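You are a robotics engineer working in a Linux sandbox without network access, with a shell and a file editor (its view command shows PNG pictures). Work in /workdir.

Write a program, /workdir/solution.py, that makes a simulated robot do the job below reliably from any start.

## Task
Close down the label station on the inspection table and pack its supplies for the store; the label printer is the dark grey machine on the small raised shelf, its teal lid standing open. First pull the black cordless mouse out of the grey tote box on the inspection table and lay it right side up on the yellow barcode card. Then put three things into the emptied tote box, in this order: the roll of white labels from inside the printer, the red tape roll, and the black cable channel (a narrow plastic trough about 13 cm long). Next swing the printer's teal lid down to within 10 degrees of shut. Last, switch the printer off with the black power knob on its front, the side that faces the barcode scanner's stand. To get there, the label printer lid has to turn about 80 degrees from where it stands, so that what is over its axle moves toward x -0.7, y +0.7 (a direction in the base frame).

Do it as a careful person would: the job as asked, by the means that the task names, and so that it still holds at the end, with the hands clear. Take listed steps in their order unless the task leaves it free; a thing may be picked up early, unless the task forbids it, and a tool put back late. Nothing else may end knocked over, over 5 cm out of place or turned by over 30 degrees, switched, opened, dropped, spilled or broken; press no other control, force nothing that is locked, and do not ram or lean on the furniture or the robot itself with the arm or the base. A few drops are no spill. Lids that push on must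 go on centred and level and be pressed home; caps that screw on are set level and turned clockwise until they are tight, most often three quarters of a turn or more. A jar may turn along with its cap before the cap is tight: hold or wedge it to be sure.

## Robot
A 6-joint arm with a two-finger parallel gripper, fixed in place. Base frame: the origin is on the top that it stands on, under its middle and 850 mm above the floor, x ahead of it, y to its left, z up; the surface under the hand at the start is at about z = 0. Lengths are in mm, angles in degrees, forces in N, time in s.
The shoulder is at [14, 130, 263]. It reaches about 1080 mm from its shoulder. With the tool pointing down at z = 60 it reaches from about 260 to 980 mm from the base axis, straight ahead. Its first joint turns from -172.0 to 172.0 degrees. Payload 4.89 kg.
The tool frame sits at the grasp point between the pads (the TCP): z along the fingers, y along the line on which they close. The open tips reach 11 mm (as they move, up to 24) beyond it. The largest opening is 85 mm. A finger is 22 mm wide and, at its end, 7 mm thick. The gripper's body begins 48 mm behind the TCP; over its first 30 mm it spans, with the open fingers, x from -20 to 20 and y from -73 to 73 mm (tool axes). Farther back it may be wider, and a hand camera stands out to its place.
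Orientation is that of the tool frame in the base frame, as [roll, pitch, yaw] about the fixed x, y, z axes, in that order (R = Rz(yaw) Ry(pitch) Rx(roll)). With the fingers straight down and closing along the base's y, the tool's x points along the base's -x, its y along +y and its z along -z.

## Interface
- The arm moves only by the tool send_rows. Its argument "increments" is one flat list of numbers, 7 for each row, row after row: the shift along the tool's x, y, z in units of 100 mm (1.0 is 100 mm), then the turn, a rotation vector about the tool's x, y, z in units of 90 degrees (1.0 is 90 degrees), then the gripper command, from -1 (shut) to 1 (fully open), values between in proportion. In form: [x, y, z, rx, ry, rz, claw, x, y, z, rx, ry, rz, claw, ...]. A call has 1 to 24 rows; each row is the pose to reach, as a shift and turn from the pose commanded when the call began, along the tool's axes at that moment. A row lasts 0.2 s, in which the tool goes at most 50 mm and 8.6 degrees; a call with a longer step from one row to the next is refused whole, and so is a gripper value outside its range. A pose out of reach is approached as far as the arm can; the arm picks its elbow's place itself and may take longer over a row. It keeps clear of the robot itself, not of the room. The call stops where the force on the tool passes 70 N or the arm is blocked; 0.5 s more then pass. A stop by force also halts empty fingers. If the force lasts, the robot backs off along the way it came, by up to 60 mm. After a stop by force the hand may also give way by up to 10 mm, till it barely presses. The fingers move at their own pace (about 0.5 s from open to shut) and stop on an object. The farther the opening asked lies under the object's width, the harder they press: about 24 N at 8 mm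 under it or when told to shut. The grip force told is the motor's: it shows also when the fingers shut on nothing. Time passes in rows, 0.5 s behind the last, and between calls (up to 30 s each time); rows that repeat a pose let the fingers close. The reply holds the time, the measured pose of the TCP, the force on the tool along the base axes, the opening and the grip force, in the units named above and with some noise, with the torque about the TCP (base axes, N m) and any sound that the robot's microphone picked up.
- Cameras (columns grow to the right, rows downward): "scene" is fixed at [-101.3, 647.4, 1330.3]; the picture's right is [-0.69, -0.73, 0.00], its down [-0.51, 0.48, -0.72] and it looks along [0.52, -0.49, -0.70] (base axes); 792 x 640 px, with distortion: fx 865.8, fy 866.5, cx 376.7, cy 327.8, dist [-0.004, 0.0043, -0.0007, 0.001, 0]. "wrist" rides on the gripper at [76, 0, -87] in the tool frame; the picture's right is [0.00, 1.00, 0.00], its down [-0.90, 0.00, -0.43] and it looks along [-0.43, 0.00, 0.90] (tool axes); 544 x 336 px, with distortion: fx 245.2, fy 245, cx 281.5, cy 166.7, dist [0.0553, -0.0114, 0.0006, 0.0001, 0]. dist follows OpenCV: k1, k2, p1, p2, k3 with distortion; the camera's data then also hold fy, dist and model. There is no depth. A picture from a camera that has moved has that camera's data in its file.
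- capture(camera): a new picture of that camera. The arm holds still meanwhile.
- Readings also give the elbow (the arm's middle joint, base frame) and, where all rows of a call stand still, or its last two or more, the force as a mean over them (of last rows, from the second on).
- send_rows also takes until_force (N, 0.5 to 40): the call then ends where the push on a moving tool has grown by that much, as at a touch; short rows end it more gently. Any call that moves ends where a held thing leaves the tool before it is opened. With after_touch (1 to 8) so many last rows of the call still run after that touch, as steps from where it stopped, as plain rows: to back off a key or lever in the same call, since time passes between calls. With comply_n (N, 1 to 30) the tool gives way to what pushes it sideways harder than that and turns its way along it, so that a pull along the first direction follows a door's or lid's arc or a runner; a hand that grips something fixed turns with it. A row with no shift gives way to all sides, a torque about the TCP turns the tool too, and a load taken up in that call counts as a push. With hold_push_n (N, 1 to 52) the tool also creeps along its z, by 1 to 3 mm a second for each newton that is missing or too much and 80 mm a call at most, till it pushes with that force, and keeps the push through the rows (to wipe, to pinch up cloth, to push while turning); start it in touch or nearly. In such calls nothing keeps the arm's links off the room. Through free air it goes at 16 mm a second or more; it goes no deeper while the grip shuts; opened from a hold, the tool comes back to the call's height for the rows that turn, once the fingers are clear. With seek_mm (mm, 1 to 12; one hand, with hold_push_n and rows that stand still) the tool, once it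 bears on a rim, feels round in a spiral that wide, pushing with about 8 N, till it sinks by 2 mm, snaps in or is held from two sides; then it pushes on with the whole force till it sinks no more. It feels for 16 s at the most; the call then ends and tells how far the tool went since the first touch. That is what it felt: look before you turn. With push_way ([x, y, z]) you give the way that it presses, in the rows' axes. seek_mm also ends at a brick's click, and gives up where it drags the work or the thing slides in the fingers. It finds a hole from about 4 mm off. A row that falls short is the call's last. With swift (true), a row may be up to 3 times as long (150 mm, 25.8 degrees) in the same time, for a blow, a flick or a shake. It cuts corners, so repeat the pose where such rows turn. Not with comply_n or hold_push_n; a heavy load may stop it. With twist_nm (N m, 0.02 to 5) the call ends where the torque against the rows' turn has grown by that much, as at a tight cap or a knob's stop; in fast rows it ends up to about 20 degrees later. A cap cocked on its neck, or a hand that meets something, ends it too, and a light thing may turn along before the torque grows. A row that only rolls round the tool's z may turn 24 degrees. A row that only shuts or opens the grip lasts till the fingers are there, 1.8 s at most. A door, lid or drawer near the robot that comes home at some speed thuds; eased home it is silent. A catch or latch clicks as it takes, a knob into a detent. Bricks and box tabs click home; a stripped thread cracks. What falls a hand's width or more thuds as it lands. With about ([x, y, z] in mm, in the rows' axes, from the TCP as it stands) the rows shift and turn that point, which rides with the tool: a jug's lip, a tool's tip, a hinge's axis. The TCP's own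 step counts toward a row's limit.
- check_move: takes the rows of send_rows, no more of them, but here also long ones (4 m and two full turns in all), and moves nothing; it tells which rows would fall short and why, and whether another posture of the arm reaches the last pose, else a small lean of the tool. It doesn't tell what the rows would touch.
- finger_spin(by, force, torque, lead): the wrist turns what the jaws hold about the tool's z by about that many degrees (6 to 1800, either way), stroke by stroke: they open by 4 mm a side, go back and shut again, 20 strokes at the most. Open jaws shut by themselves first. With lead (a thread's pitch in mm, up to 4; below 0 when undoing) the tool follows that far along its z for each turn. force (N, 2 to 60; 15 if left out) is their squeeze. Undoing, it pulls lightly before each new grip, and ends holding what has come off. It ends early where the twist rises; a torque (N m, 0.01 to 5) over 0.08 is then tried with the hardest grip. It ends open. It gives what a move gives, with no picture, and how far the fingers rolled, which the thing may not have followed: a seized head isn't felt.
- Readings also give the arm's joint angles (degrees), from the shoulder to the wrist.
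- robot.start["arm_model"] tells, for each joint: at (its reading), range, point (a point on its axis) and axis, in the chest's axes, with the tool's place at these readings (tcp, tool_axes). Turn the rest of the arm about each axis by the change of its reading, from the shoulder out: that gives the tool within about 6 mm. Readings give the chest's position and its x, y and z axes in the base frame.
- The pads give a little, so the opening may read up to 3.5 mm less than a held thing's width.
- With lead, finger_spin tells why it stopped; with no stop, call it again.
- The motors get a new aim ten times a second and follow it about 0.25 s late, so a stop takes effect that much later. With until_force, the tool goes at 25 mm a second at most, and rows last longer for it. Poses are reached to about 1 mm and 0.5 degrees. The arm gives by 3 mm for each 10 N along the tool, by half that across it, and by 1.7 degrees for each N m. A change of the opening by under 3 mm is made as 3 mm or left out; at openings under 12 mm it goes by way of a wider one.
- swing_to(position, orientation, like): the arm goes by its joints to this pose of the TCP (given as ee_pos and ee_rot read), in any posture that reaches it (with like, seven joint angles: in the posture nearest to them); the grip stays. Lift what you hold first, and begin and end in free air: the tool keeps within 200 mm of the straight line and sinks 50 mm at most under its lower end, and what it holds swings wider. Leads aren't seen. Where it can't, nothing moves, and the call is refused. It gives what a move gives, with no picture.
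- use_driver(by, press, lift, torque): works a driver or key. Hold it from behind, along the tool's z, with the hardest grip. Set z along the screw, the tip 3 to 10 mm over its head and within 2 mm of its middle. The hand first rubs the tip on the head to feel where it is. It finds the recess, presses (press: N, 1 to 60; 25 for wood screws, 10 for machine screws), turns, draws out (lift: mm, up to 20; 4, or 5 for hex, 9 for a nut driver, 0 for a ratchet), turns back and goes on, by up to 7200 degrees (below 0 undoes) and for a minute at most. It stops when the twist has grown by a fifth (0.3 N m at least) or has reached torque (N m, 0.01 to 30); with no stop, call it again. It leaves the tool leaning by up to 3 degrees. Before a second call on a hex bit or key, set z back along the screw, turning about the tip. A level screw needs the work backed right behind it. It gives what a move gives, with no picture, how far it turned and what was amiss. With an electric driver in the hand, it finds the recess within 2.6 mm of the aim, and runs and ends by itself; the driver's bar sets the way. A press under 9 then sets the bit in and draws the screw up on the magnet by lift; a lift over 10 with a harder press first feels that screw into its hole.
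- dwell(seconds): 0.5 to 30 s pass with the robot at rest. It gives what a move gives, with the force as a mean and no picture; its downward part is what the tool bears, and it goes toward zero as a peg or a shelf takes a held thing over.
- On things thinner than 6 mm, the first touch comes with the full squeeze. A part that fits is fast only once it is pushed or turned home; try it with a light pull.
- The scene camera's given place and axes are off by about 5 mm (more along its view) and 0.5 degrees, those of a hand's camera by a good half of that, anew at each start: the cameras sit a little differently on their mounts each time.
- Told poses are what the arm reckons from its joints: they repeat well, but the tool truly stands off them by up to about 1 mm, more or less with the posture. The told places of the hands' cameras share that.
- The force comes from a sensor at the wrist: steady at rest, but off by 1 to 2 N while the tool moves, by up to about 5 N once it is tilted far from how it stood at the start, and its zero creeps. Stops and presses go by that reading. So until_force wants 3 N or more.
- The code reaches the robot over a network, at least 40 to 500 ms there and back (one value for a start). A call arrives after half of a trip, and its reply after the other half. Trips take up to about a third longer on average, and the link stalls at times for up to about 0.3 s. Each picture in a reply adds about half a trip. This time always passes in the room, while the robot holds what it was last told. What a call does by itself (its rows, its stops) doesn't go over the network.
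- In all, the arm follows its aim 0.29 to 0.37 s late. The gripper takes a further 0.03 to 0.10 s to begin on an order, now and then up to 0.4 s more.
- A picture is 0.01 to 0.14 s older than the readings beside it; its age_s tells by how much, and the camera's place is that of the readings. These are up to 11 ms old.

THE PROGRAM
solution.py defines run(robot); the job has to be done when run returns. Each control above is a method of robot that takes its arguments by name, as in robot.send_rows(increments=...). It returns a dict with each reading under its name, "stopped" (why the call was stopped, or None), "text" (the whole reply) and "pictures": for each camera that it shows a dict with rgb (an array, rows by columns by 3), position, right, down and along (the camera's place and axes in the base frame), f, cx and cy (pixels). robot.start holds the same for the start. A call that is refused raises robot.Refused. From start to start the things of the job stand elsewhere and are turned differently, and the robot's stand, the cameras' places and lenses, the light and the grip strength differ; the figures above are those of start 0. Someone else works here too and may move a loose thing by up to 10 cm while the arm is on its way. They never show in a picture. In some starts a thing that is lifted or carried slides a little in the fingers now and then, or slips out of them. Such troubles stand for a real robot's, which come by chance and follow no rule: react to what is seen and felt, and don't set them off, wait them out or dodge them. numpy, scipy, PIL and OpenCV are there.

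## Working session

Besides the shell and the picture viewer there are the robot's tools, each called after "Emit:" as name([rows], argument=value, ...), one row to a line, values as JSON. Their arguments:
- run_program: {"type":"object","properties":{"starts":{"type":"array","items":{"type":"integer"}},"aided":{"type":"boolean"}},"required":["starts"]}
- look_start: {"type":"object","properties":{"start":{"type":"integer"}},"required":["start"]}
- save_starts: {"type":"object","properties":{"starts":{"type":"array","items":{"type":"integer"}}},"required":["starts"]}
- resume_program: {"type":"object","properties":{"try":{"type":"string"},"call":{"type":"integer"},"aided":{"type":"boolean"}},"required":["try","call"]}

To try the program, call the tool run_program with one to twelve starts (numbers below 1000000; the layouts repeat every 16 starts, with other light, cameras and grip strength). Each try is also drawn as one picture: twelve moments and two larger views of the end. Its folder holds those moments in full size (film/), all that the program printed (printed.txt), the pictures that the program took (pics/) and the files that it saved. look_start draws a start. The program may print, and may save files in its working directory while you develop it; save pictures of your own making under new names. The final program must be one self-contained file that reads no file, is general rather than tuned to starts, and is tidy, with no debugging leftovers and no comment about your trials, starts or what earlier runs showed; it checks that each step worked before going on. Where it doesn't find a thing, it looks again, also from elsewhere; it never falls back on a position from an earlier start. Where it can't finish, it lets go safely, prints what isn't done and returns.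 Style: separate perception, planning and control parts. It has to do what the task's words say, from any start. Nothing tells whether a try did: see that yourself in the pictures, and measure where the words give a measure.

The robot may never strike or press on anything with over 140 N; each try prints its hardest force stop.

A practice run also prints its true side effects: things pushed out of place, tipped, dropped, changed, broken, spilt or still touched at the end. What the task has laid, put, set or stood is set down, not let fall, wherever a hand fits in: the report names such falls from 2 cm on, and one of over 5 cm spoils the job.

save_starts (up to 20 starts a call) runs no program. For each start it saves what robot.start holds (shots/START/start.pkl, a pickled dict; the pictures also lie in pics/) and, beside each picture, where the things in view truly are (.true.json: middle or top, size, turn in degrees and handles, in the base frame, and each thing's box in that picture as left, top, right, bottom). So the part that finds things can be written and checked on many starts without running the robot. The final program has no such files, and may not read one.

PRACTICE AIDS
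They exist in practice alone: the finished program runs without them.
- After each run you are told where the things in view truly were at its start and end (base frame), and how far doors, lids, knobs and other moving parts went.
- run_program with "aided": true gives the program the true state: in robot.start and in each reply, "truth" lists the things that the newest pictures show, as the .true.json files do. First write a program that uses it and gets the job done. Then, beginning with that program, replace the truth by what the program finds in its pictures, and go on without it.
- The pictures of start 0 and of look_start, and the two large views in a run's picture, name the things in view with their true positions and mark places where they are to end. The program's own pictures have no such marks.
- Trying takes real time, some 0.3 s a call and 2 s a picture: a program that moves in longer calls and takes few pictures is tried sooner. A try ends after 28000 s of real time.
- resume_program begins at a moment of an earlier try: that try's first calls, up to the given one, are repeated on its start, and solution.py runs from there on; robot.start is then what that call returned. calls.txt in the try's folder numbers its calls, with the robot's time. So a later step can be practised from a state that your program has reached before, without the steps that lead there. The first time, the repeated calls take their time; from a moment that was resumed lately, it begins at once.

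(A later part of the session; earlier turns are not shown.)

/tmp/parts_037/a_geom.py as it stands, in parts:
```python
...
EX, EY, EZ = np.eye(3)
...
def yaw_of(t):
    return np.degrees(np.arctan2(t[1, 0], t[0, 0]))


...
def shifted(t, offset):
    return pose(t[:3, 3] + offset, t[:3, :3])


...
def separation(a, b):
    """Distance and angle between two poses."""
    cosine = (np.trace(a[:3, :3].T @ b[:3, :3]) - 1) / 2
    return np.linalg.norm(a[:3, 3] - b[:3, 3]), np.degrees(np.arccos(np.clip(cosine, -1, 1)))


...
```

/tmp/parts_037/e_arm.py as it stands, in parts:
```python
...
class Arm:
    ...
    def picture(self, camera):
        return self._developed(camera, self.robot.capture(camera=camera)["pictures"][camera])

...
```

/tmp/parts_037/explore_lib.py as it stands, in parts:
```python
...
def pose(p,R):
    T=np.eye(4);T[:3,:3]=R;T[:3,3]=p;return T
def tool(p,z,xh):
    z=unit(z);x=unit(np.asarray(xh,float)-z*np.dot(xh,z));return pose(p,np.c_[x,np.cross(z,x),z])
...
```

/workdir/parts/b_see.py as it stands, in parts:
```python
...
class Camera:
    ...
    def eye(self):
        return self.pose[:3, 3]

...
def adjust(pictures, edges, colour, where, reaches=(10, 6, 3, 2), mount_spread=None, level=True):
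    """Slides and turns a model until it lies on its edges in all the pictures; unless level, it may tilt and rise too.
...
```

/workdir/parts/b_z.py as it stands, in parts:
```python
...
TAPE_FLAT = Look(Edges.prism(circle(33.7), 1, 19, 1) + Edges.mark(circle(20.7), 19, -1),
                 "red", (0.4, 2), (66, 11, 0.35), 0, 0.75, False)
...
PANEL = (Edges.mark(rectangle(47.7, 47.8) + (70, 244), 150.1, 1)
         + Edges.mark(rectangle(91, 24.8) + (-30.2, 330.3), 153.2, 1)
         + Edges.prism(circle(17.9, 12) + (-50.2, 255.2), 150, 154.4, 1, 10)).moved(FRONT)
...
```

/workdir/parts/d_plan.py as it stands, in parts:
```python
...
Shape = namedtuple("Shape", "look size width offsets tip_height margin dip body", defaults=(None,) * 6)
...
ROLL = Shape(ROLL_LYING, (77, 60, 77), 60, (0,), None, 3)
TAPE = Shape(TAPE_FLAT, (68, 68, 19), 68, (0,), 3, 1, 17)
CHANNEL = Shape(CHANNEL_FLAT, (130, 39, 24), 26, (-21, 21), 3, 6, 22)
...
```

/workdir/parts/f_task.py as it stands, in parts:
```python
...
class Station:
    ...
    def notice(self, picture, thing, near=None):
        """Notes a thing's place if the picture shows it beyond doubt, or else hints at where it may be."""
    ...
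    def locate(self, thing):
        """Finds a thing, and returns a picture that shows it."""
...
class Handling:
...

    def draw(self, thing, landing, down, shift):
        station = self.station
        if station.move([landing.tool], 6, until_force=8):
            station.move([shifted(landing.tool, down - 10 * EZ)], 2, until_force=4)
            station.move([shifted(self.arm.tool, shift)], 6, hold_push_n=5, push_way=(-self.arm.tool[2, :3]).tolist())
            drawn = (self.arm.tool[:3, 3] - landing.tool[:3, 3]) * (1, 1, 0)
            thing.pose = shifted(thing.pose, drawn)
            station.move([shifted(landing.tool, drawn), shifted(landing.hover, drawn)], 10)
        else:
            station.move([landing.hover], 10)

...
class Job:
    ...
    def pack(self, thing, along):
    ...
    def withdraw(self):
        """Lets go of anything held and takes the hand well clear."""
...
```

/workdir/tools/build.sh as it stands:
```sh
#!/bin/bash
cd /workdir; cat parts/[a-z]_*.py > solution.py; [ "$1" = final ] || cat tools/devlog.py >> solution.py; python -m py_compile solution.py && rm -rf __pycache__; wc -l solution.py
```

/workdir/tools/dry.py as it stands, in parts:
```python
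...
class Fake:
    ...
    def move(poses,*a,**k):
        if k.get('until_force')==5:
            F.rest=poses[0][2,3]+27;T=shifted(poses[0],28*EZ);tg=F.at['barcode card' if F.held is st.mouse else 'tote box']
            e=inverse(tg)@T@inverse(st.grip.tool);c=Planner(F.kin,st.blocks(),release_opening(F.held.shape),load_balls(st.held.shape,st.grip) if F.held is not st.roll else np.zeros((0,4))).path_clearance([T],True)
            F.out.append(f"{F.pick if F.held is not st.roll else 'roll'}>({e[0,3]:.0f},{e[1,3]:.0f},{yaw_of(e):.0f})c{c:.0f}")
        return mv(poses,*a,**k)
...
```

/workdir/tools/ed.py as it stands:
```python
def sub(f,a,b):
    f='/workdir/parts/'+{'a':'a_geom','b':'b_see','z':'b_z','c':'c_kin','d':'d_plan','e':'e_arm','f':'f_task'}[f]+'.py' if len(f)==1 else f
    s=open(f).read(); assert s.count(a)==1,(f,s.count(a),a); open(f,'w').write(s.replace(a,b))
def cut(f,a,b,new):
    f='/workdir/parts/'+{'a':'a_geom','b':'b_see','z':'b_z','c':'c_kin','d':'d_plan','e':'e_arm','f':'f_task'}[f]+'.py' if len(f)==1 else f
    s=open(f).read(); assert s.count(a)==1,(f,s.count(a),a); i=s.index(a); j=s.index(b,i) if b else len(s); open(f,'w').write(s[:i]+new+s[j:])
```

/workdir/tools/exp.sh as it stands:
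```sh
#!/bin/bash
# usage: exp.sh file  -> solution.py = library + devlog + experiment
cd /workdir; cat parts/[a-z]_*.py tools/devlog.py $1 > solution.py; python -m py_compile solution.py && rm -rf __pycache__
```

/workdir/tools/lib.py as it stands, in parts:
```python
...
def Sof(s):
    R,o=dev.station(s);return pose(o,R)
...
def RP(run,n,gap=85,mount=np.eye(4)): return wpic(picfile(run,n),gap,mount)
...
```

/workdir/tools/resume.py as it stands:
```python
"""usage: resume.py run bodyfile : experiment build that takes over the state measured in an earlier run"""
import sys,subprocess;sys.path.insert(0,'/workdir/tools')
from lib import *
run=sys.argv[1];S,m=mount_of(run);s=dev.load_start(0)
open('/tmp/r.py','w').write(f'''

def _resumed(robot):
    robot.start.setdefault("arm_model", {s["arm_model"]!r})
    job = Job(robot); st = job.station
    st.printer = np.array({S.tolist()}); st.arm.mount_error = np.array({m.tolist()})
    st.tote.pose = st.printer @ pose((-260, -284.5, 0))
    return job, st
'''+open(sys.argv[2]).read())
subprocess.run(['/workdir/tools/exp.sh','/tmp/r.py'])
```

```bash
cd /workdir && cat > /tmp/mk.py <<'E'
import sys;sys.path.insert(0,'/workdir/tools')
from lib import *
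run=sys.argv[1];s=int(run.split('start')[1]);S=Sof(s);M=np.eye(4);ps=[]
for n in (2,4,6,8):
    ps.append(RP(run,n,85,M));S,c=adjust(ps,PANEL,'light',S,(12,8,5,3,2,2),(2.5,.3) if len(ps)>1 else None);M=M@c
open(f'/workdir/runs/{run}/log.txt','w').write(f"[8] refit_printer base {S[:2,3].round(2).tolist()} {yaw_of(S):.2f} mount {M[:3,3].round(1)} {Rotation.from_matrix(M[:3,:3]).as_rotvec(degrees=True).round(2)}\n")
print(open(f'/workdir/runs/{run}/log.txt').read(),separation(S,Sof(s)))
E
python /tmp/mk.py 037_start171
cat > /tmp/body.py <<'E'
def _run(robot):
    job, st = _resumed(robot)
    st.tape.has_fallen = True
    st.tape.hints = [st.printer @ pose((-203, -425, 0))]
    st.locate(st.tote); st.notice(st.arm.picture("wrist"), st.roll, st.tote.position)
    st.mouse.hints = [st.printer @ pose((-205, -560, 0))]; st.locate(st.mouse)
    job.pack(st.tape, -85)
    job.withdraw()
E
sed -i 's/    st.locate(st.tote); st.notice/    st.roll.has_fallen = False; st.locate(st.tote); st.notice/' /tmp/body.py; python tools/resume.py 037_start171 /tmp/body.py
```

```text
[8] refit_printer base [558.4, 664.34] 0.12 mount [3.  1.3 5.8] [-0.12  0.39 -0.1 ]
 (1.7271891749305168, 0.12260474856660052)
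```

Emit:
resume_program(try="037_start171", call=95)

```text
start 171: the program ran to its end; ended at 363 s after 45 calls; force stops 2, the hardest at 70 N; side effects: none; picture: runs/042_start171/film.png
truly, at the start (base frame, mm): cordless mouse middle [300.0, 380.0, 21.0], turned -180.0 degrees; route card middle [342.0, 111.0, 0.0], turned -9.0 degrees; label roll middle [560.0, 665.0, 324.0], turned -90.0 degrees; order 4107 tote box top [300.0, 380.0, 4.0], turned -180.0 degrees; tape roll middle [402.0, 193.0, 10.0], turned 4.0 degrees; cable channel middle [757.0, 398.0, 12.0], turned -106.0 degrees; label printer lid middle [596.0, 665.0, 493.0], turned to 85.0 degrees (shut 0.0, open 85.0); label printer power switch middle [398.0, 595.0, 240.0], turned to 90.0 degrees (shut 0.0, open 90.0)
truly, at the end (base frame, mm): cordless mouse middle [346.0, 97.0, 18.0], turned -99.0 degrees; route card middle [342.0, 111.0, 0.0], turned -9.0 degrees; label roll middle [402.0, 379.0, 43.0], turned -90.0 degrees; order 4107 tote box top [318.0, 380.0, 4.0], turned 180.0 degrees; tape roll middle [233.0, 391.0, 14.0], turned 31.0 degrees; cable channel middle [757.0, 398.0, 12.0], turned -106.0 degrees; label printer lid middle [596.0, 665.0, 493.0], turned to 85.0 degrees (shut 0.0, open 85.0); label printer power switch middle [398.0, 595.0, 240.0], turned to 90.0 degrees (shut 0.0, open 90.0); label printer print button middle [403.0, 575.0, 315.0], slid to -0.0 (shut 0.0, open 5.0); tote box middle [318.0, 380.0, 50.0], turned 180.0 degrees; grey holder clamp middle [326.0, 202.0, 41.0], turned to 0.0 degrees (shut 0.0, open 90.0); harness connector middle [162.0, 190.0, 11.0], turned 107.0 degrees; barcode scanner middle [108.0, 714.0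, 194.0], turned -125.0 degrees
truly, parts that move: label printer lid turns from 0 (shut) to 85 (open) degrees: 85 at the start, 85 to 85 on the way, 85 at the end; label printer power switch turns from 0 (shut) to 90 (open) degrees: 90 at the start, 90 to 90 on the way, 90 at the end; label printer print button slides from 0 (shut) to 5 (open) mm: -0 at the start, -0 to -0 on the way, -0 at the end; grey holder clamp turns from 0 (shut) to 90 (open) degrees: 0 at the start, 0 to 0 on the way, 0 at the end; blue holder clamp turns from 0 (shut) to 90 (open) degrees: 0 at the start, 0 to 0 on the way, 0 at the end
['stops so far: 2, the hardest at 70 N'] calls 45 wall 432 cpu 15
```

```bash
cd /workdir && cut -c1-230 runs/042_start171/log.txt | grep -v "sightings\|picture wrist" | head -60
```

```text
[1] _send t=255 n=7  (-284.9,-255.8,316.7|-44,t22) err=0.9 F=[0.1, -1.2, -0.6] gap=80.0   0.0s
[4] _send t=260 n=11  (-192.4,-524.7,226.5|-104,t22) err=0.2 F=[0.6, -0.8, -0.6] gap=80.0   0.0s
[6] _send t=264 n=11  (-266.4,-256.6,318.3|-44,t21) err=1.8 F=[0.1, -0.6, -0.8] gap=80.0   0.0s
[8] _send t=267 n=3  (-266.3,-256.6,318.3|-44,t21) err=0.1 F=[-0.2, -0.5, -1.0] gap=41.2   0.0s
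[8] plan_pick None 0.0s
[9] _send t=270 n=9  (-204.0,-383.0,226.2|-84,t21) err=1.0 F=[0.5, -0.2, -0.6] gap=41.2   0.0s
[10] plan_pick red tape roll tilt 10 cost 5.1 (-202.2,-423.7,21.5|80,t10) True 2.1s
[10] clutter 52 0.0s
[11] _send t=274 n=3  (-204.1,-383.9,226.5|-84,t21) err=1.0 F=[0.3, -0.4, 0.0] gap=0.0   0.0s
[12] _send t=279 n=24  (-201.1,-413.3,164.3|143,t6) err=0.6 F=[0.1, -0.6, 0.3] gap=0.0   0.0s
[13] _send t=282 n=11  (-202.0,-422.3,149.3|95,t0) err=0.3 F=[0.2, 0.5, -0.4] gap=0.0   0.0s
[14] _send t=287 n=18 {'until_force': 8} (-202.0,-422.1,48.8|95,t0) err=0.2 F=[0.1, -0.1, 0.1] gap=0.0   0.0s
[15] _send t=291 n=18 {'until_force': 4} (-201.8,-422.2,23.9|95,t0) err=7.9 F=[0.9, 0.8, 0.5] gap=0.0 stopped in row 15: the force on the tool changed by as much as was asked; t  0.0s
[16] _send t=292 n=15 {'hold_push_n': 5, 'push_way': [-1.0842021724855044e-19, 0.0017453283658983227, 0.9999984769132876]} (-189.4,-425.9,23.8|95,t0) err=67.1 F=[0.0, 0.0, 1.4] gap=0.0 stopped in row 4: the force on the tool passe
[17] _send t=296 n=14  (-189.5,-425.6,148.8|95,t0) err=0.4 F=[0.5, -0.3, 0.2] gap=0.0   0.0s
[17] slide_out red tape roll True 0.4s
[18] _send t=298 n=6  (-189.0,-462.9,226.5|96,t21) err=0.5 F=[0.3, 0.9, -1.0] gap=0.0   0.0s
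[19] plan_pick red tape roll tilt 10 cost 7.2 (-194.6,-426.6,21.5|80,t10) True 2.0s
[19] clutter 90 0.0s
[20] _send t=302 n=6  (-194.3,-424.7,149.6|95,t0) err=0.7 F=[0.0, 0.5, -0.6] gap=0.0   0.0s
[21] _send t=307 n=18 {'until_force': 8} (-194.4,-425.1,49.0|95,t0) err=0.0 F=[0.8, 0.8, 0.2] gap=0.0   0.0s
[22] _send t=311 n=18 {'until_force': 4} (-194.7,-425.6,23.7|95,t0) err=7.7 F=[0.2, 0.0, 0.6] gap=0.0 stopped in row 15: the force on the tool changed by as much as was asked; t  0.0s
[23] _send t=313 n=15 {'hold_push_n': 5, 'push_way': [-0.003490651415223733, -1.222980050563649e-16, 0.9999939076577905]} (-163.6,-433.8,23.7|95,t0) err=47.9 F=[0.5, 0.5, 1.2] gap=0.0 stopped in row 8: the force on the tool passed
[24] _send t=316 n=14  (-164.5,-434.0,149.0|95,t0) err=0.9 F=[0.0, -0.5, -0.6] gap=0.0   0.0s
[24] slide_out red tape roll True 0.3s
[25] _send t=318 n=6  (-163.5,-470.6,226.8|97,t21) err=0.5 F=[-0.4, 1.0, -0.6] gap=0.0   0.0s
[27] _send t=321 n=3  (-163.4,-470.6,226.7|97,t21) err=0.1 F=[-0.4, 1.0, -0.7] gap=85.2   0.0s
[27] plan_pick red tape roll tilt 10 cost 4.5 (-169.5,-435.0,21.5|65,t10) False 0.5s
[28] _send t=323 n=7  (-169.7,-434.4,157.0|65,t10) err=0.8 F=[0.2, 0.6, 0.7] gap=85.2   0.0s
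[29] clutter 132 0.0s
[29] plan_pick red tape roll tilt 10 cost 3.8 (-169.6,-435.0,21.5|65,t10) False 0.5s
[30] _send t=325 n=3  (-168.9,-435.6,156.0|65,t10) err=1.0 F=[0.0, 0.9, 0.2] gap=85.2   0.0s
[31] _send t=331 n=24 {'until_force': 8} (-170.2,-435.6,21.5|65,t10) err=0.9 F=[-0.2, 0.5, 0.8] gap=85.2   0.0s
[32] _send t=333 n=3  (-170.4,-435.7,21.7|65,t10) err=0.3 F=[-0.2, 0.3, 0.3] gap=67.9   0.0s
[33] _send t=335 n=8  (-170.0,-434.7,54.9|65,t10) err=0.6 F=[-0.1, 1.0, -1.2] gap=67.9   0.0s
[34] _send t=337 n=8  (-169.3,-435.0,157.1|65,t10) err=0.7 F=[-0.2, -0.2, -1.1] gap=67.9   0.0s
[35] _send t=343 n=24  (-323.5,-273.7,159.8|149,t10) err=1.6 F=[-0.1, 0.4, -0.8] gap=67.9   0.0s
[36] still_there tote box True q=(0.95, np.float64(0.43), array([2. , 0.4])) 0.0s
[37] _send t=349 n=22 {'until_force': 8} (-323.9,-275.8,39.5|149,t10) err=1.0 F=[0.3, 0.4, -0.1] gap=67.9   0.0s
[38] _send t=351 n=23 {'until_force': 5} (-324.0,-274.8,27.5|149,t10) err=30.0 F=[-0.2, -0.1, 1.4] gap=67.9 stopped in row 8: the force on the tool changed by as much as was asked; th  0.0s
[39] _send t=353 n=3  (-324.0,-274.8,27.5|149,t10) err=0.0 F=[0.0, 0.4, 1.2] gap=80.3   0.0s
[40] _send t=356 n=10  (-325.1,-275.1,79.3|150,t10) err=0.8 F=[0.5, 0.2, 0.3] gap=80.3   0.0s
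[41] _send t=357 n=6  (-323.9,-274.6,160.7|149,t10) err=0.6 F=[-0.3, -0.5, -1.1] gap=80.3   0.0s
[41] set_down True 0.5s
[42] _send t=360 n=8  (-218.0,-313.0,316.5|136,t22) err=0.6 F=[0.0, 0.8, -0.3] gap=80.3   0.0s
[44] _send t=363 n=3  (-218.1,-313.0,346.9|136,t22) err=0.4 F=[-0.7, 1.1, 0.1] gap=80.3   0.0s
```

```bash
cd /workdir && for f in $(grep -l hold_push_n runs/*/log.txt); do grep -A2 hold_push_n $f | awk -v f=$f '/hold_push_n/{s=($0~/passed/)?"STOP":"ok"; match($0,/\} \([^)]*\)/); p=substr($0,RSTART+2,RLENGTH-2)} /slide_out/{print f,s,p,$3,$4}'; done | sed 's#runs/##; s#/log.txt##'
```

```text
019_start45 ok (46.9,-267.2,33.6|31,t60) red tape
019_start45 ok (195.9,-119.8,34.7|81,t34) cable channel
019_start45 ok (193.8,-149.7,37.5|116,t34) cable channel
020_start48 ok (190.4,-119.1,33.7|106,t24) cable channel
020_start51 ok (-22.3,-267.3,30.9|-178,t24) red tape
020_start54 ok (-206.7,-286.0,61.9|-124,t0) mouse True
021_start100 ok (-263.6,-259.0,38.3|-64,t0) cable channel
021_start100 ok (-269.0,-288.3,38.4|-63,t0) cable channel
021_start103 ok (-326.2,-325.7,43.9|-91,t0) cable channel
021_start103 ok (-309.4,-278.1,44.0|-99,t0) cable channel
021_start106 ok (-280.8,-318.0,45.7|118,t0) cable channel
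021_start108 ok (-17.9,-266.0,47.2|20,t42) cable channel
021_start108 ok (0.6,-276.7,48.0|-139,t0) cable channel
021_start108 ok (-16.7,-296.3,48.0|132,t1) cable channel
021_start109 ok (181.8,-185.5,34.8|82,t42) cable channel
021_start114 ok (-288.4,-283.8,61.8|-60,t0) mouse True
021_start114 ok (-277.1,-242.9,43.7|101,t0) cable channel
021_start114 ok (-273.5,-260.9,43.9|101,t13) cable channel
023_start117 ok (-298.7,-284.2,61.9|-58,t0) mouse True
023_start117 ok (-140.6,-619.7,58.8|175,t0) mouse True
023_start117 ok (-122.0,-601.8,59.1|175,t0) mouse True
023_start117 STOP (-165.2,-643.2,58.9|177,t0) mouse True
023_start117 ok (-144.2,-623.4,58.9|177,t0) mouse True
023_start120 ok (-149.4,-572.7,58.4|132,t0) mouse True
023_start120 ok (-134.1,-547.3,59.3|133,t0) mouse True
023_start123 ok (-212.1,-605.1,59.0|-151,t0) mouse True
024_start138 ok (-213.5,-287.9,62.3|-94,t0) mouse True
024_start138 ok (-5.5,-363.0,39.2|-176,t12) cable channel
027_start130 ok (-13.7,-490.8,60.7|-129,t24) mouse True
029_start140 ok (10.5,-294.1,33.5|-158,t54) cable channel
030_start100 ok (-345.6,-259.6,71.1|-64,t0) cable channel
030_start100 ok (-350.1,-290.4,62.6|-154,t0) cable channel
030_start100 ok (-317.9,-331.6,44.2|-180,t12) cable channel
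030_start104 ok (-333.1,-264.3,27.7|-120,t24) red tape
030_start105 ok (-91.3,-476.0,58.6|-64,t0) mouse True
030_start108 STOP (-301.5,-284.6,27.9|150,t0) red tape
030_start109 ok (-207.3,-296.5,88.0|-165,t0) mouse True
030_start109 ok (-250.2,-286.0,89.3|-76,t0) mouse True
030_start109 ok (-205.0,-286.6,61.9|-142,t0) mouse True
030_start109 ok (-287.4,-269.9,43.4|48,t1) cable channel
030_start109 ok (-277.6,-294.4,37.9|77,t1) cable channel
030_start114 ok (-202.2,-287.1,62.2|3,t1) mouse True
030_start114 ok (-231.0,-287.5,62.0|-117,t0) mouse True
030_start114 ok (-24.9,-383.6,25.3|164,t12) red tape
035_start152 ok (-223.0,-287.3,139.0|-75,t0) mouse True
035_start152 ok (-251.1,-285.3,139.3|105,t0) mouse True
042_start171 STOP (-189.4,-425.9,23.8|95,t0) red tape
042_start171 STOP (-163.6,-433.8,23.7|95,t0) red tape
```

```bash
cd /workdir && python - <<'E'
import sys;sys.path.insert(0,'tools')
from ed import *
sub('d','TAPE = Shape(TAPE_FLAT, (68, 68, 19), 68, (0,), 3, 1, 17)','TAPE = Shape(TAPE_FLAT, (68, 68, 19), 68, (0,), 3, 1, 14)')
sub('f','''    def draw(self, thing, landing, down, shift):
        station = self.station
        if station.move([landing.tool], 6, until_force=8):
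            station.move([shifted(landing.tool, down - 10 * EZ)], 2, until_force=4)
            station.move([shifted(self.arm.tool, shift)], 6, hold_push_n=5, push_way=(-self.arm.tool[2, :3]).tolist())
''','''    def draw(self, thing, landing, down, shift):
        """Tips that sink freely into the tape's core hook it; otherwise they press lightly and draw by friction."""
        station, further = self.station, 0 if thing.shape is TAPE else 10
        if station.move([landing.tool], 6, until_force=8):
            is_hooked = station.move([shifted(landing.tool, down - further * EZ)], 2, until_force=4)
            pressing = dict(hold_push_n=5, push_way=(-self.arm.tool[2, :3]).tolist())
            station.move([shifted(self.arm.tool, shift)], 6, **(dict(until_force=8) if is_hooked else pressing))
''')
E
awk 'length>120{print FILENAME": "FNR}' parts/[a-z]_*.py; python tools/resume.py 037_start171 /tmp/body.py
```

```text
(no output)
```

Emit:
resume_program(try="037_start171", call=95)

```text
start 171: the program ran to its end; ended at 376 s after 48 calls; force stops 0; side effects: none; picture: runs/043_start171/film.png
truly, at the start (base frame, mm): cordless mouse middle [300.0, 380.0, 21.0], turned -180.0 degrees; route card middle [342.0, 111.0, 0.0], turned -9.0 degrees; label roll middle [560.0, 665.0, 324.0], turned -90.0 degrees; order 4107 tote box top [300.0, 380.0, 4.0], turned -180.0 degrees; tape roll middle [402.0, 193.0, 10.0], turned 4.0 degrees; cable channel middle [757.0, 398.0, 12.0], turned -106.0 degrees; label printer lid middle [596.0, 665.0, 493.0], turned to 85.0 degrees (shut 0.0, open 85.0); label printer power switch middle [398.0, 595.0, 240.0], turned to 90.0 degrees (shut 0.0, open 90.0)
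truly, at the end (base frame, mm): cordless mouse middle [346.0, 97.0, 18.0], turned -99.0 degrees; route card middle [342.0, 111.0, 0.0], turned -9.0 degrees; label roll middle [402.0, 379.0, 43.0], turned -90.0 degrees; order 4107 tote box top [318.0, 380.0, 4.0], turned 180.0 degrees; tape roll middle [237.0, 391.0, 14.0], turned -47.0 degrees; cable channel middle [757.0, 398.0, 12.0], turned -106.0 degrees; label printer lid middle [596.0, 665.0, 493.0], turned to 85.0 degrees (shut 0.0, open 85.0); label printer power switch middle [398.0, 595.0, 240.0], turned to 90.0 degrees (shut 0.0, open 90.0); label printer print button middle [403.0, 575.0, 315.0], slid to -0.0 (shut 0.0, open 5.0); tote box middle [318.0, 380.0, 50.0], turned 180.0 degrees; grey holder clamp middle [326.0, 202.0, 41.0], turned to 0.0 degrees (shut 0.0, open 90.0); harness connector middle [162.0, 190.0, 11.0], turned 107.0 degrees; barcode scanner middle [108.0, 714.0, 194.0], turned -125.0 degrees
truly, parts that move: label printer lid turns from 0 (shut) to 85 (open) degrees: 85 at the start, 85 to 85 on the way, 85 at the end; label printer power switch turns from 0 (shut) to 90 (open) degrees: 90 at the start, 90 to 90 on the way, 90 at the end; grey holder clamp turns from 0 (shut) to 90 (open) degrees: 0 at the start, 0 to 0 on the way, 0 at the end; label printer print button slides from 0 (shut) to 5 (open) mm: -0 at the start, -0 to -0 on the way, -0 at the end
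slip red tape roll
[] calls 48 wall 466 cpu 26
```

```bash
cd /workdir && r=$(ls -d runs/*_start171 | tail -1); cut -c1-190 $r/log.txt | grep -v "sightings\|picture wrist" | sed -n 6,26p
```

```text
[9] _send t=270 n=9  (-205.5,-383.8,227.0|-83,t22) err=0.4 F=[0.5, 0.0, -0.2] gap=41.2   0.0s
[10] plan_pick red tape roll tilt 10 cost 5.0 (-202.3,-423.9,21.5|79,t10) True 1.8s
[10] clutter 48 0.0s
[11] _send t=273 n=3  (-205.5,-383.7,227.1|-83,t22) err=0.1 F=[0.4, 0.2, -0.1] gap=0.0   0.0s
[12] _send t=279 n=24  (-201.5,-414.0,164.5|142,t6) err=0.3 F=[0.5, 0.2, -0.6] gap=0.0   0.0s
[13] _send t=282 n=11  (-201.4,-422.6,149.0|94,t0) err=0.6 F=[0.4, 0.8, 0.5] gap=0.0   0.0s
[14] _send t=287 n=18 {'until_force': 8} (-202.2,-422.2,49.1|94,t0) err=0.3 F=[-0.4, 0.0, 0.3] gap=0.0   0.0s
[15] _send t=290 n=12 {'until_force': 4} (-202.0,-422.2,28.7|94,t0) err=0.3 F=[0.6, 0.4, 0.0] gap=0.0   0.0s
[16] _send t=296 n=24 {'until_force': 8} (-71.4,-457.2,28.6|94,t0) err=0.4 F=[0.5, 0.6, -0.2] gap=0.0   0.0s
[17] _send t=299 n=14  (-71.6,-457.1,149.1|94,t0) err=0.2 F=[0.5, 0.2, -0.7] gap=0.0   0.0s
[17] slide_out red tape roll True 0.3s
[18] _send t=301 n=6  (-70.4,-493.5,226.9|96,t22) err=1.2 F=[0.2, 0.7, -0.4] gap=0.0   0.0s
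[19] plan_pick red tape roll tilt 10 cost 1.9 (-76.9,-456.9,21.5|124,t10) False 2.1s
[20] _send t=306 n=3  (-70.3,-493.5,226.8|96,t22) err=0.1 F=[0.0, 0.5, -0.6] gap=85.2   0.0s
[20] plan_pick red tape roll tilt 10 cost 1.9 (-76.9,-456.9,21.5|124,t10) False 2.2s
[21] _send t=310 n=7  (-76.6,-457.7,156.2|124,t10) err=0.9 F=[0.7, 0.4, -0.4] gap=85.2   0.0s
[22] clutter 42 0.0s
[22] plan_pick red tape roll tilt 10 cost 1.5 (-77.0,-456.9,21.5|124,t10) False 2.2s
[23] _send t=314 n=3  (-76.7,-456.7,156.4|124,t10) err=0.4 F=[0.4, -0.2, -0.5] gap=85.2   0.0s
[24] _send t=320 n=24 {'until_force': 8} (-77.5,-457.2,21.9|124,t10) err=0.7 F=[0.5, 0.1, -0.5] gap=85.2   0.0s
[25] _send t=321 n=3  (-77.4,-457.2,22.1|124,t10) err=0.2 F=[-0.7, 0.4, 2.5] gap=67.3   0.0s
```

```bash
cd /workdir && tools/build.sh && rm -rf /tmp/parts_044 && cp -r parts /tmp/parts_044
```

```text
2174 solution.py
```

Emit:
run_program(starts=[172,1021,1077,1056,1004,1024])

```text
start 172: the program ran to its end; ended at 385 s after 144 calls; force stops 0; side effects: none; picture: runs/044_start172/film.png
truly, at the start (base frame, mm): cordless mouse middle [445.0, -50.0, 21.0], turned 135.0 degrees; route card middle [347.0, -401.0, 0.0], turned 138.0 degrees; label roll middle [831.0, -32.0, 324.0], turned -135.0 degrees; order 4107 tote box top [445.0, -50.0, 4.0], turned 135.0 degrees; tape roll middle [648.0, -236.0, 10.0], turned -50.0 degrees; cable channel middle [825.0, -295.0, 12.0], turned -150.0 degrees; label printer lid middle [856.0, -57.0, 493.0], turned to 85.0 degrees (shut 0.0, open 85.0); label printer power switch middle [667.0, 33.0, 240.0], turned to 90.0 degrees (shut 0.0, open 90.0)
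truly, at the end (base frame, mm): cordless mouse middle [347.0, -401.0, 18.0], turned 48.0 degrees; route card middle [347.0, -401.0, 0.0], turned 138.0 degrees; label roll middle [510.0, -114.0, 44.0], turned -135.0 degrees; order 4107 tote box top [445.0, -50.0, 4.0], turned 135.0 degrees; tape roll middle [393.0, 16.0, 14.0], turned -21.0 degrees; cable channel middle [408.0, -54.0, 16.0], turned -15.0 degrees; label printer lid middle [814.0, -15.0, 362.0], turned to -0.0 degrees (shut 0.0, open 85.0); label printer power switch middle [667.0, 33.0, 240.0], turned to 0.0 degrees (shut 0.0, open 90.0); label printer print button middle [656.0, 16.0, 315.0], slid to -0.0 (shut 0.0, open 5.0); tote box middle [445.0, -50.0, 50.0], turned 135.0 degrees; grey holder clamp middle [338.0, -194.0, 41.0], turned to 0.0 degrees (shut 0.0, open 90.0); harness connector middle [214.0, -86.0, 11.0], turned 62.0 degrees
truly, parts that move: label printer lid turns from 0 (shut) to 85 (open) degrees: 85 at the start, -0 to 85 on the way, -0 at the end; label printer power switch turns from 0 (shut) to 90 (open) degrees: 90 at the start, 0 to 90 on the way, 0 at the end; label printer print button slides from 0 (shut) to 5 (open) mm: -0 at the start, -0 to -0 on the way, -0 at the end; grey holder clamp turns from 0 (shut) to 90 (open) degrees: 0 at the start, 0 to 0 on the way, 0 at the end; blue holder clamp turns from 0 (shut) to 90 (open) degrees: 0 at the start, 0 to 0 on the way, 0 at the end; scanner trigger slides from 0 (shut) to 5 (open) mm: -0 at the start, -0 to -0 on the way, -0 at the end
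The label station is closed down.
[] calls 144 wall 1203 cpu 49

start 1021: the program ran to its end; ended at 408 s after 132 calls; force stops 0; side effects: none; picture: runs/044_start1021/film.png
truly, at the start (base frame, mm): cordless mouse middle [445.0, -50.0, 21.0], turned 135.0 degrees; route card middle [565.0, -407.0, 0.0], turned 105.0 degrees; label roll middle [831.0, -32.0, 324.0], turned -135.0 degrees; order 4107 tote box top [445.0, -50.0, 4.0], turned 135.0 degrees; tape roll middle [680.0, -162.0, 10.0], turned -59.0 degrees; cable channel middle [856.0, -250.0, 12.0], turned -169.0 degrees; label printer lid middle [856.0, -57.0, 493.0], turned to 85.0 degrees (shut 0.0, open 85.0); label printer power switch middle [667.0, 33.0, 240.0], turned to 90.0 degrees (shut 0.0, open 90.0)
truly, at the end (base frame, mm): cordless mouse middle [566.0, -406.0, 18.0], turned -165.0 degrees; route card middle [565.0, -407.0, 0.0], turned 106.0 degrees; label roll middle [512.0, -116.0, 44.0], turned -135.0 degrees; order 4107 tote box top [445.0, -50.0, 4.0], turned 135.0 degrees; tape roll middle [393.0, 18.0, 14.0], turned 1.0 degrees; cable channel middle [445.0, -49.0, 16.0], turned -165.0 degrees; label printer lid middle [814.0, -15.0, 362.0], turned to -0.0 degrees (shut 0.0, open 85.0); label printer power switch middle [667.0, 33.0, 240.0], turned to 0.0 degrees (shut 0.0, open 90.0); label printer print button middle [656.0, 16.0, 315.0], slid to -0.0 (shut 0.0, open 5.0); tote box middle [445.0, -50.0, 50.0], turned 135.0 degrees; barcode scanner middle [546.0, 323.0, 194.0], turned -170.0 degrees; grey holder clamp middle [338.0, -194.0, 41.0], turned to 0.0 degrees (shut 0.0, open 90.0); harness connector middle [214.0, -86.0, 11.0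], turned 62.0 degrees
truly, parts that move: label printer lid turns from 0 (shut) to 85 (open) degrees: 85 at the start, -0 to 85 on the way, -0 at the end; label printer power switch turns from 0 (shut) to 90 (open) degrees: 90 at the start, 0 to 90 on the way, 0 at the end; label printer print button slides from 0 (shut) to 5 (open) mm: -0 at the start, -0 to -0 on the way, -0 at the end; grey holder clamp turns from 0 (shut) to 90 (open) degrees: 0 at the start, 0 to 0 on the way, 0 at the end; blue holder clamp turns from 0 (shut) to 90 (open) degrees: 0 at the start, 0 to 0 on the way, 0 at the end; scanner trigger slides from 0 (shut) to 5 (open) mm: -0 at the start, -0 to -0 on the way, -0 at the end
The label station is closed down.
[] calls 132 wall 1139 cpu 35

start 1077: the program ran to its end; ended at 409 s after 134 calls; force stops 0; side effects: none; picture: runs/044_start1077/film.png
truly, at the start (base frame, mm): cordless mouse middle [445.0, 21.0, 21.0], turned 135.0 degrees; route card middle [264.0, -301.0, 0.0], turned -35.0 degrees; label roll middle [831.0, 39.0, 324.0], turned -135.0 degrees; order 4107 tote box top [445.0, 21.0, 4.0], turned 135.0 degrees; tape roll middle [816.0, -191.0, 10.0], turned 170.0 degrees; cable channel middle [899.0, -379.0, 12.0], turned -61.0 degrees; label printer lid middle [856.0, 13.0, 493.0], turned to 85.0 degrees (shut 0.0, open 85.0); label printer power switch middle [667.0, 104.0, 240.0], turned to 90.0 degrees (shut 0.0, open 90.0)
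truly, at the end (base frame, mm): cordless mouse middle [264.0, -299.0, 18.0], turned 55.0 degrees; route card middle [264.0, -301.0, 0.0], turned -35.0 degrees; label roll middle [505.0, -39.0, 43.0], turned -135.0 degrees; order 4107 tote box top [445.0, 21.0, 4.0], turned 135.0 degrees; tape roll middle [393.0, 89.0, 14.0], turned -160.0 degrees; cable channel middle [454.0, 29.0, 16.0], turned -105.0 degrees; label printer lid middle [814.0, 56.0, 362.0], turned to -0.0 degrees (shut 0.0, open 85.0); label printer power switch middle [667.0, 104.0, 240.0], turned to -0.0 degrees (shut 0.0, open 90.0); label printer print button middle [656.0, 86.0, 315.0], slid to -0.0 (shut 0.0, open 5.0); tote box middle [445.0, 21.0, 50.0], turned 135.0 degrees; barcode scanner middle [546.0, 394.0, 194.0], turned -170.0 degrees; grey holder clamp middle [338.0, -123.0, 41.0], turned to 0.0 degrees (shut 0.0, open 90.0); harness connector middle [214.0, -16.0, 11.0], turned 62.0 degrees
truly, parts that move: label printer lid turns from 0 (shut) to 85 (open) degrees: 85 at the start, -0 to 85 on the way, -0 at the end; label printer power switch turns from 0 (shut) to 90 (open) degrees: 90 at the start, 0 to 90 on the way, -0 at the end; label printer print button slides from 0 (shut) to 5 (open) mm: -0 at the start, -0 to -0 on the way, -0 at the end; grey holder clamp turns from 0 (shut) to 90 (open) degrees: 0 at the start, 0 to 0 on the way, 0 at the end; blue holder clamp turns from 0 (shut) to 90 (open) degrees: 0 at the start, 0 to 0 on the way, 0 at the end; scanner trigger slides from 0 (shut) to 5 (open) mm: -0 at the start, -0 to -0 on the way, -0 at the end
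The label station is closed down.
[] calls 134 wall 1264 cpu 38

start 1056: the program ran to its end; ended at 384 s after 131 calls; force stops 0; side effects: none; picture: runs/044_start1056/film.png
truly, at the start (base frame, mm): cordless mouse middle [516.0, 21.0, 21.0], turned 135.0 degrees; route card middle [456.0, -289.0, 0.0], turned -36.0 degrees; label roll middle [902.0, 39.0, 324.0], turned -135.0 degrees; order 4107 tote box top [516.0, 21.0, 4.0], turned 135.0 degrees; tape roll middle [600.0, -198.0, 10.0], turned 146.0 degrees; cable channel middle [912.0, -146.0, 12.0], turned -59.0 degrees; label printer lid middle [927.0, 13.0, 493.0], turned to 85.0 degrees (shut 0.0, open 85.0); label printer power switch middle [738.0, 104.0, 240.0], turned to 90.0 degrees (shut 0.0, open 90.0)
truly, at the end (base frame, mm): cordless mouse middle [456.0, -290.0, 18.0], turned 54.0 degrees; route card middle [456.0, -289.0, 0.0], turned -36.0 degrees; label roll middle [575.0, -40.0, 43.0], turned -135.0 degrees; order 4107 tote box top [516.0, 21.0, 4.0], turned 135.0 degrees; tape roll middle [450.0, 73.0, 14.0], turned 147.0 degrees; cable channel middle [514.0, 35.0, 16.0], turned 45.0 degrees; label printer lid middle [885.0, 56.0, 362.0], turned to -0.0 degrees (shut 0.0, open 85.0); label printer power switch middle [738.0, 104.0, 240.0], turned to -0.0 degrees (shut 0.0, open 90.0); label printer print button middle [727.0, 86.0, 315.0], slid to -0.0 (shut 0.0, open 5.0); tote box middle [516.0, 21.0, 50.0], turned 135.0 degrees; barcode scanner middle [617.0, 394.0, 194.0], turned -170.0 degrees; grey holder clamp middle [409.0, -123.0, 41.0], turned to 0.0 degrees (shut 0.0, open 90.0); harness connector middle [284.0, -16.0, 11.0], turned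 62.0 degrees
truly, parts that move: label printer lid turns from 0 (shut) to 85 (open) degrees: 85 at the start, -0 to 85 on the way, -0 at the end; label printer power switch turns from 0 (shut) to 90 (open) degrees: 90 at the start, 0 to 90 on the way, -0 at the end; label printer print button slides from 0 (shut) to 5 (open) mm: -0 at the start, -0 to -0 on the way, -0 at the end; grey holder clamp turns from 0 (shut) to 90 (open) degrees: 0 at the start, 0 to 0 on the way, 0 at the end; blue holder clamp turns from 0 (shut) to 90 (open) degrees: 0 at the start, 0 to 0 on the way, 0 at the end; scanner trigger slides from 0 (shut) to 5 (open) mm: -0 at the start, -0 to -0 on the way, -0 at the end
The label station is closed down.
[] calls 131 wall 1208 cpu 36

start 1004: the program ran to its end; ended at 361 s after 131 calls; force stops 0; side effects: none; picture: runs/044_start1004/film.png
truly, at the start (base frame, mm): cordless mouse middle [445.0, -50.0, 21.0], turned 135.0 degrees; route card middle [347.0, -401.0, 0.0], turned 138.0 degrees; label roll middle [831.0, -32.0, 324.0], turned -135.0 degrees; order 4107 tote box top [445.0, -50.0, 4.0], turned 135.0 degrees; tape roll middle [648.0, -236.0, 10.0], turned -50.0 degrees; cable channel middle [825.0, -295.0, 12.0], turned -150.0 degrees; label printer lid middle [856.0, -57.0, 493.0], turned to 85.0 degrees (shut 0.0, open 85.0); label printer power switch middle [667.0, 33.0, 240.0], turned to 90.0 degrees (shut 0.0, open 90.0)
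truly, at the end (base frame, mm): cordless mouse middle [346.0, -401.0, 18.0], turned 48.0 degrees; route card middle [347.0, -401.0, 0.0], turned 138.0 degrees; label roll middle [512.0, -117.0, 44.0], turned -135.0 degrees; order 4107 tote box top [445.0, -50.0, 4.0], turned 135.0 degrees; tape roll middle [379.0, 3.0, 14.0], turned -51.0 degrees; cable channel middle [450.0, -54.0, 16.0], turned -165.0 degrees; label printer lid middle [814.0, -15.0, 362.0], turned to -0.0 degrees (shut 0.0, open 85.0); label printer power switch middle [667.0, 33.0, 240.0], turned to 0.0 degrees (shut 0.0, open 90.0); label printer print button middle [656.0, 16.0, 315.0], slid to -0.0 (shut 0.0, open 5.0); tote box middle [445.0, -50.0, 50.0], turned 135.0 degrees; barcode scanner middle [546.0, 323.0, 194.0], turned -170.0 degrees; grey holder clamp middle [338.0, -194.0, 41.0], turned to 0.0 degrees (shut 0.0, open 90.0); harness connector middle [214.0, -86.0, 11.0], turned 62.0 degrees
truly, parts that move: label printer lid turns from 0 (shut) to 85 (open) degrees: 85 at the start, -0 to 85 on the way, -0 at the end; label printer power switch turns from 0 (shut) to 90 (open) degrees: 90 at the start, -0 to 90 on the way, 0 at the end; label printer print button slides from 0 (shut) to 5 (open) mm: -0 at the start, -0 to -0 on the way, -0 at the end; grey holder clamp turns from 0 (shut) to 90 (open) degrees: 0 at the start, 0 to 0 on the way, 0 at the end; blue holder clamp turns from 0 (shut) to 90 (open) degrees: 0 at the start, 0 to 0 on the way, 0 at the end; scanner trigger slides from 0 (shut) to 5 (open) mm: -0 at the start, -0 to -0 on the way, -0 at the end
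The label station is closed down.
[] calls 131 wall 1112 cpu 39

start 1024: the program ran to its end; ended at 430 s after 147 calls; force stops 0; side effects: none; picture: runs/044_start1024/film.png
truly, at the start (base frame, mm): cordless mouse middle [516.0, 21.0, 21.0], turned 135.0 degrees; route card middle [456.0, -289.0, 0.0], turned -36.0 degrees; label roll middle [902.0, 39.0, 324.0], turned -135.0 degrees; order 4107 tote box top [516.0, 21.0, 4.0], turned 135.0 degrees; tape roll middle [600.0, -198.0, 10.0], turned 146.0 degrees; cable channel middle [912.0, -146.0, 12.0], turned -59.0 degrees; label printer lid middle [927.0, 13.0, 493.0], turned to 85.0 degrees (shut 0.0, open 85.0); label printer power switch middle [738.0, 104.0, 240.0], turned to 90.0 degrees (shut 0.0, open 90.0)
truly, at the end (base frame, mm): cordless mouse middle [457.0, -288.0, 18.0], turned 54.0 degrees; route card middle [456.0, -289.0, 0.0], turned -36.0 degrees; label roll middle [576.0, -38.0, 43.0], turned -135.0 degrees; order 4107 tote box top [516.0, 21.0, 4.0], turned 135.0 degrees; tape roll middle [450.0, 73.0, 14.0], turned 150.0 degrees; cable channel middle [516.0, 37.0, 16.0], turned 45.0 degrees; label printer lid middle [885.0, 56.0, 362.0], turned to -0.0 degrees (shut 0.0, open 85.0); label printer power switch middle [738.0, 104.0, 240.0], turned to 0.1 degrees (shut 0.0, open 90.0); label printer print button middle [727.0, 86.0, 315.0], slid to -0.0 (shut 0.0, open 5.0); tote box middle [516.0, 21.0, 50.0], turned 135.0 degrees; barcode scanner middle [617.0, 394.0, 194.0], turned -170.0 degrees; grey holder clamp middle [409.0, -123.0, 41.0], turned to 0.0 degrees (shut 0.0, open 90.0); harness connector middle [284.0, -16.0, 11.0], turned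 62.0 degrees
truly, parts that move: label printer lid turns from 0 (shut) to 85 (open) degrees: 85 at the start, -0 to 85 on the way, -0 at the end; label printer power switch turns from 0 (shut) to 90 (open) degrees: 90 at the start, 0.1 to 90 on the way, 0.1 at the end; label printer print button slides from 0 (shut) to 5 (open) mm: -0 at the start, -0 to -0 on the way, -0 at the end; grey holder clamp turns from 0 (shut) to 90 (open) degrees: 0 at the start, 0 to 0 on the way, 0 at the end; blue holder clamp turns from 0 (shut) to 90 (open) degrees: 0 at the start, 0 to 0 on the way, 0 at the end; scanner trigger slides from 0 (shut) to 5 (open) mm: -0 at the start, -0 to -0 on the way, -0 at the end
The label station is closed down.
[] calls 147 wall 1283 cpu 43
```

```bash
cd /workdir && for s in 172 1021 1077 1056 1004 1024; do echo "== $s"; grep "find_printer_by\|refit" runs/044_start$s/log.txt | head -12 | cut -c1-110 | awk '/refit/{n++; if(n>1) next} {print}'; done; for s in 172 1024; do echo == $s; grep -v "sightings\|picture wrist\|_send" runs/044_start$s/log.txt | sed -n '9,60p' | cut -c1-120 | grep -v "refit\|search\|clutter\|lid_angle\|knob\|lamp"; done
```

```text
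== 172
[0] find_printer_by_lamp None 0.1s
[0] find_printer_by_lamp None 0.0s
[0] find_printer_by_lid (822.1,-38.8,0.0|-43,t0) 0.8s
[2] find_printer_by_lamp (-1.5,5.3,0.0|-1,t0) 0.0s
[2] refit_printer base [824.65, -33.94] -44.77 mount [0. 0. 0.] [0. 0. 0.] 0.0s
== 1021
[0] find_printer_by_lamp None 0.0s
[0] find_printer_by_lamp None 0.0s
[0] find_printer_by_lid None 1.0s
[0] find_printer_by_lid None 0.4s
[3] find_printer_by_lamp None 0.0s
[3] find_printer_by_lamp (829.5,-33.8,-0.0|-44,t0) 0.0s
[5] find_printer_by_lamp (-5.8,-5.9,-0.0|-1,t0) 0.0s
[5] refit_printer base [821.27, -33.96] -45.18 mount [0. 0. 0.] [0. 0. 0.] 0.0s
== 1077
[0] find_printer_by_lamp (825.4,34.8,-0.0|-45,t0) 0.0s
[2] find_printer_by_lamp (-3.1,3.0,0.0|-0,t0) 0.0s
[2] refit_printer base [825.34, 39.07] -45.20 mount [0. 0. 0.] [0. 0. 0.] 0.0s
== 1056
[0] find_printer_by_lamp None 0.0s
[0] find_printer_by_lamp None 0.0s
[0] find_printer_by_lid (877.9,33.4,0.0|-47,t0) 1.0s
[2] find_printer_by_lamp (11.8,19.4,-0.0|3,t0) 0.0s
[2] refit_printer base [900.15, 37.88] -44.87 mount [0. 0. 0.] [0. 0. 0.] 0.0s
== 1004
[0] find_printer_by_lamp None 0.0s
[0] find_printer_by_lamp (832.1,-33.1,-0.0|-44,t0) 0.0s
[2] find_printer_by_lamp (-1.8,-3.9,-0.0|-1,t0) 0.0s
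[2] refit_printer base [828.04, -34.69] -44.87 mount [0. 0. 0.] [0. 0. 0.] 0.0s
== 1024
[0] find_printer_by_lamp None 0.0s
[0] find_printer_by_lamp None 0.0s
[0] find_printer_by_lid (888.9,22.2,0.0|-47,t0) 1.0s
[2] find_printer_by_lamp (-2.9,21.7,0.0|2,t0) 0.0s
[2] refit_printer base [902.84, 39.08] -44.75 mount [0. 0. 0.] [0. 0. 0.] 0.0s
== 172
[14] plan_pick mouse tilt 10 cost 2.5 (-260.6,-282.9,27.7|-90,t10) False 0.7s
[16] still_there tote box True q=(0.94, np.float64(0.76), array([0.2, 0. ])) 0.0s
[16] plan_pick mouse tilt 10 cost 1.8 (-260.8,-282.8,27.7|-90,t10) False 0.6s
[26] still_there barcode card True q=(0.0, np.float64(0.0), array([0., 0.])) 0.0s
[31] set_down True 0.3s
[33] stray_yellow 0.0 0.0s
[40] find_roll_in_printer (-2.0,-1.0,285.5|-1,t0) 0.3s
[40] way_to_roll ['(-44.6,-3.8,376.7|-0,t44)', '(-18.5,-1.2,366.7|-1,t28)', '(-16.4,-1.4,352.6|0,t27)'] 0.7s
[48] still_there tote box True q=(0.89, np.float64(0.38), array([0.3, 0. ])) 0.0s
[53] set_down True 1.6s
[58] plan_pick red tape roll tilt 10 cost 2.4 (14.4,-272.8,21.5|-60,t10) False 2.3s
[60] still_there tote box True q=(0.72, np.float64(0.17), array([3.8, 0.1])) 0.0s
[60] plan_pick red tape roll tilt -10 cost 1.6 (15.1,-276.2,21.5|-60,t10) False 2.5s
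[62] still_there tote box True q=(0.7, np.float64(0.24), array([2.2, 0. ])) 0.0s
[62] plan_pick red tape roll tilt -10 cost 1.4 (14.9,-276.5,21.5|-60,t10) False 2.5s
[69] still_there tote box True q=(1.0, np.float64(0.26), array([1.3, 0.4])) 0.0s
[74] set_down True 0.5s
[92] picture scene eye (87.0,-1628.5,1481.4|8,t50) 0.0s
[94] plan_pick cable channel tilt 10 cost 6.9 (175.3,-214.4,26.4|74,t10) False 3.0s
[95] plan_pick cable channel tilt 10 cost 6.9 (175.3,-214.4,26.4|74,t10) False 3.2s
[97] plan_pick cable channel tilt 10 cost 6.7 (175.6,-214.2,26.4|74,t10) False 3.1s
[105] still_there tote box True q=(1.0, np.float64(0.4), array([0.4, 0.2])) 0.0s
[110] set_down True 0.4s
== 1024
[14] plan_pick mouse tilt 10 cost 2.9 (-261.2,-286.0,27.7|90,t10) False 0.8s
[16] still_there tote box True q=(0.91, np.float64(0.74), array([0.3, 0. ])) 0.0s
[16] plan_pick mouse tilt 10 cost 1.8 (-260.9,-285.8,27.7|90,t10) False 0.6s
[25] still_there barcode card True q=(0.0, np.float64(0.0), array([0., 0.])) 0.0s
[30] set_down True 0.3s
[32] stray_yellow 0.0 0.0s
[40] find_roll_in_printer (-0.7,-0.8,285.5|-0,t0) 0.3s
[40] way_to_roll ['(-47.7,-3.2,378.8|2,t45)', '(-23.4,-2.1,366.8|-0,t32)', '(-16.3,-2.1,351.9|2,t29)'] 0.7s
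[47] still_there tote box True q=(0.89, np.float64(0.4), array([1.1, 0. ])) 0.0s
[52] set_down True 2.4s
[57] plan_pick red tape roll tilt 10 cost 2.1 (-46.8,-379.5,21.5|-150,t10) False 2.2s
[59] still_there tote box True q=(0.97, np.float64(0.26), array([3.7, 1.3])) 0.0s
[59] plan_pick red tape roll tilt 10 cost 1.5 (-46.3,-380.6,21.5|-150,t10) False 2.0s
[66] plan_pick red tape roll tilt 10 cost 1.7 (31.3,-354.9,21.5|-150,t10) False 2.8s
[66] plan_pick red tape roll tilt 10 cost 1.7 (31.3,-354.9,21.5|-150,t10) False 3.0s
[68] plan_pick red tape roll tilt 10 cost 1.4 (31.1,-355.3,21.5|-150,t10) False 2.5s
[75] still_there tote box True q=(0.97, np.float64(0.43), array([0.8, 0. ])) 0.0s
[80] set_down True 0.4s
[87] picture scene eye (6.5,-1121.4,905.4|12,t57) 0.0s
[93] plan_pick cable channel tilt -10 cost 11.1 (160.0,-131.3,27.3|-13,t11) False 0.3s
[94] plan_pick cable channel tilt -10 cost 11.1 (160.0,-131.3,27.3|-13,t11) False 0.3s
[97] plan_pick cable channel tilt -10 cost 9.3 (161.2,-131.9,27.3|-13,t11) False 0.3s
[107] still_there tote box True q=(0.8, np.float64(0.66), array([0.7, 0.1])) 0.0s
[112] set_down True 0.5s
```

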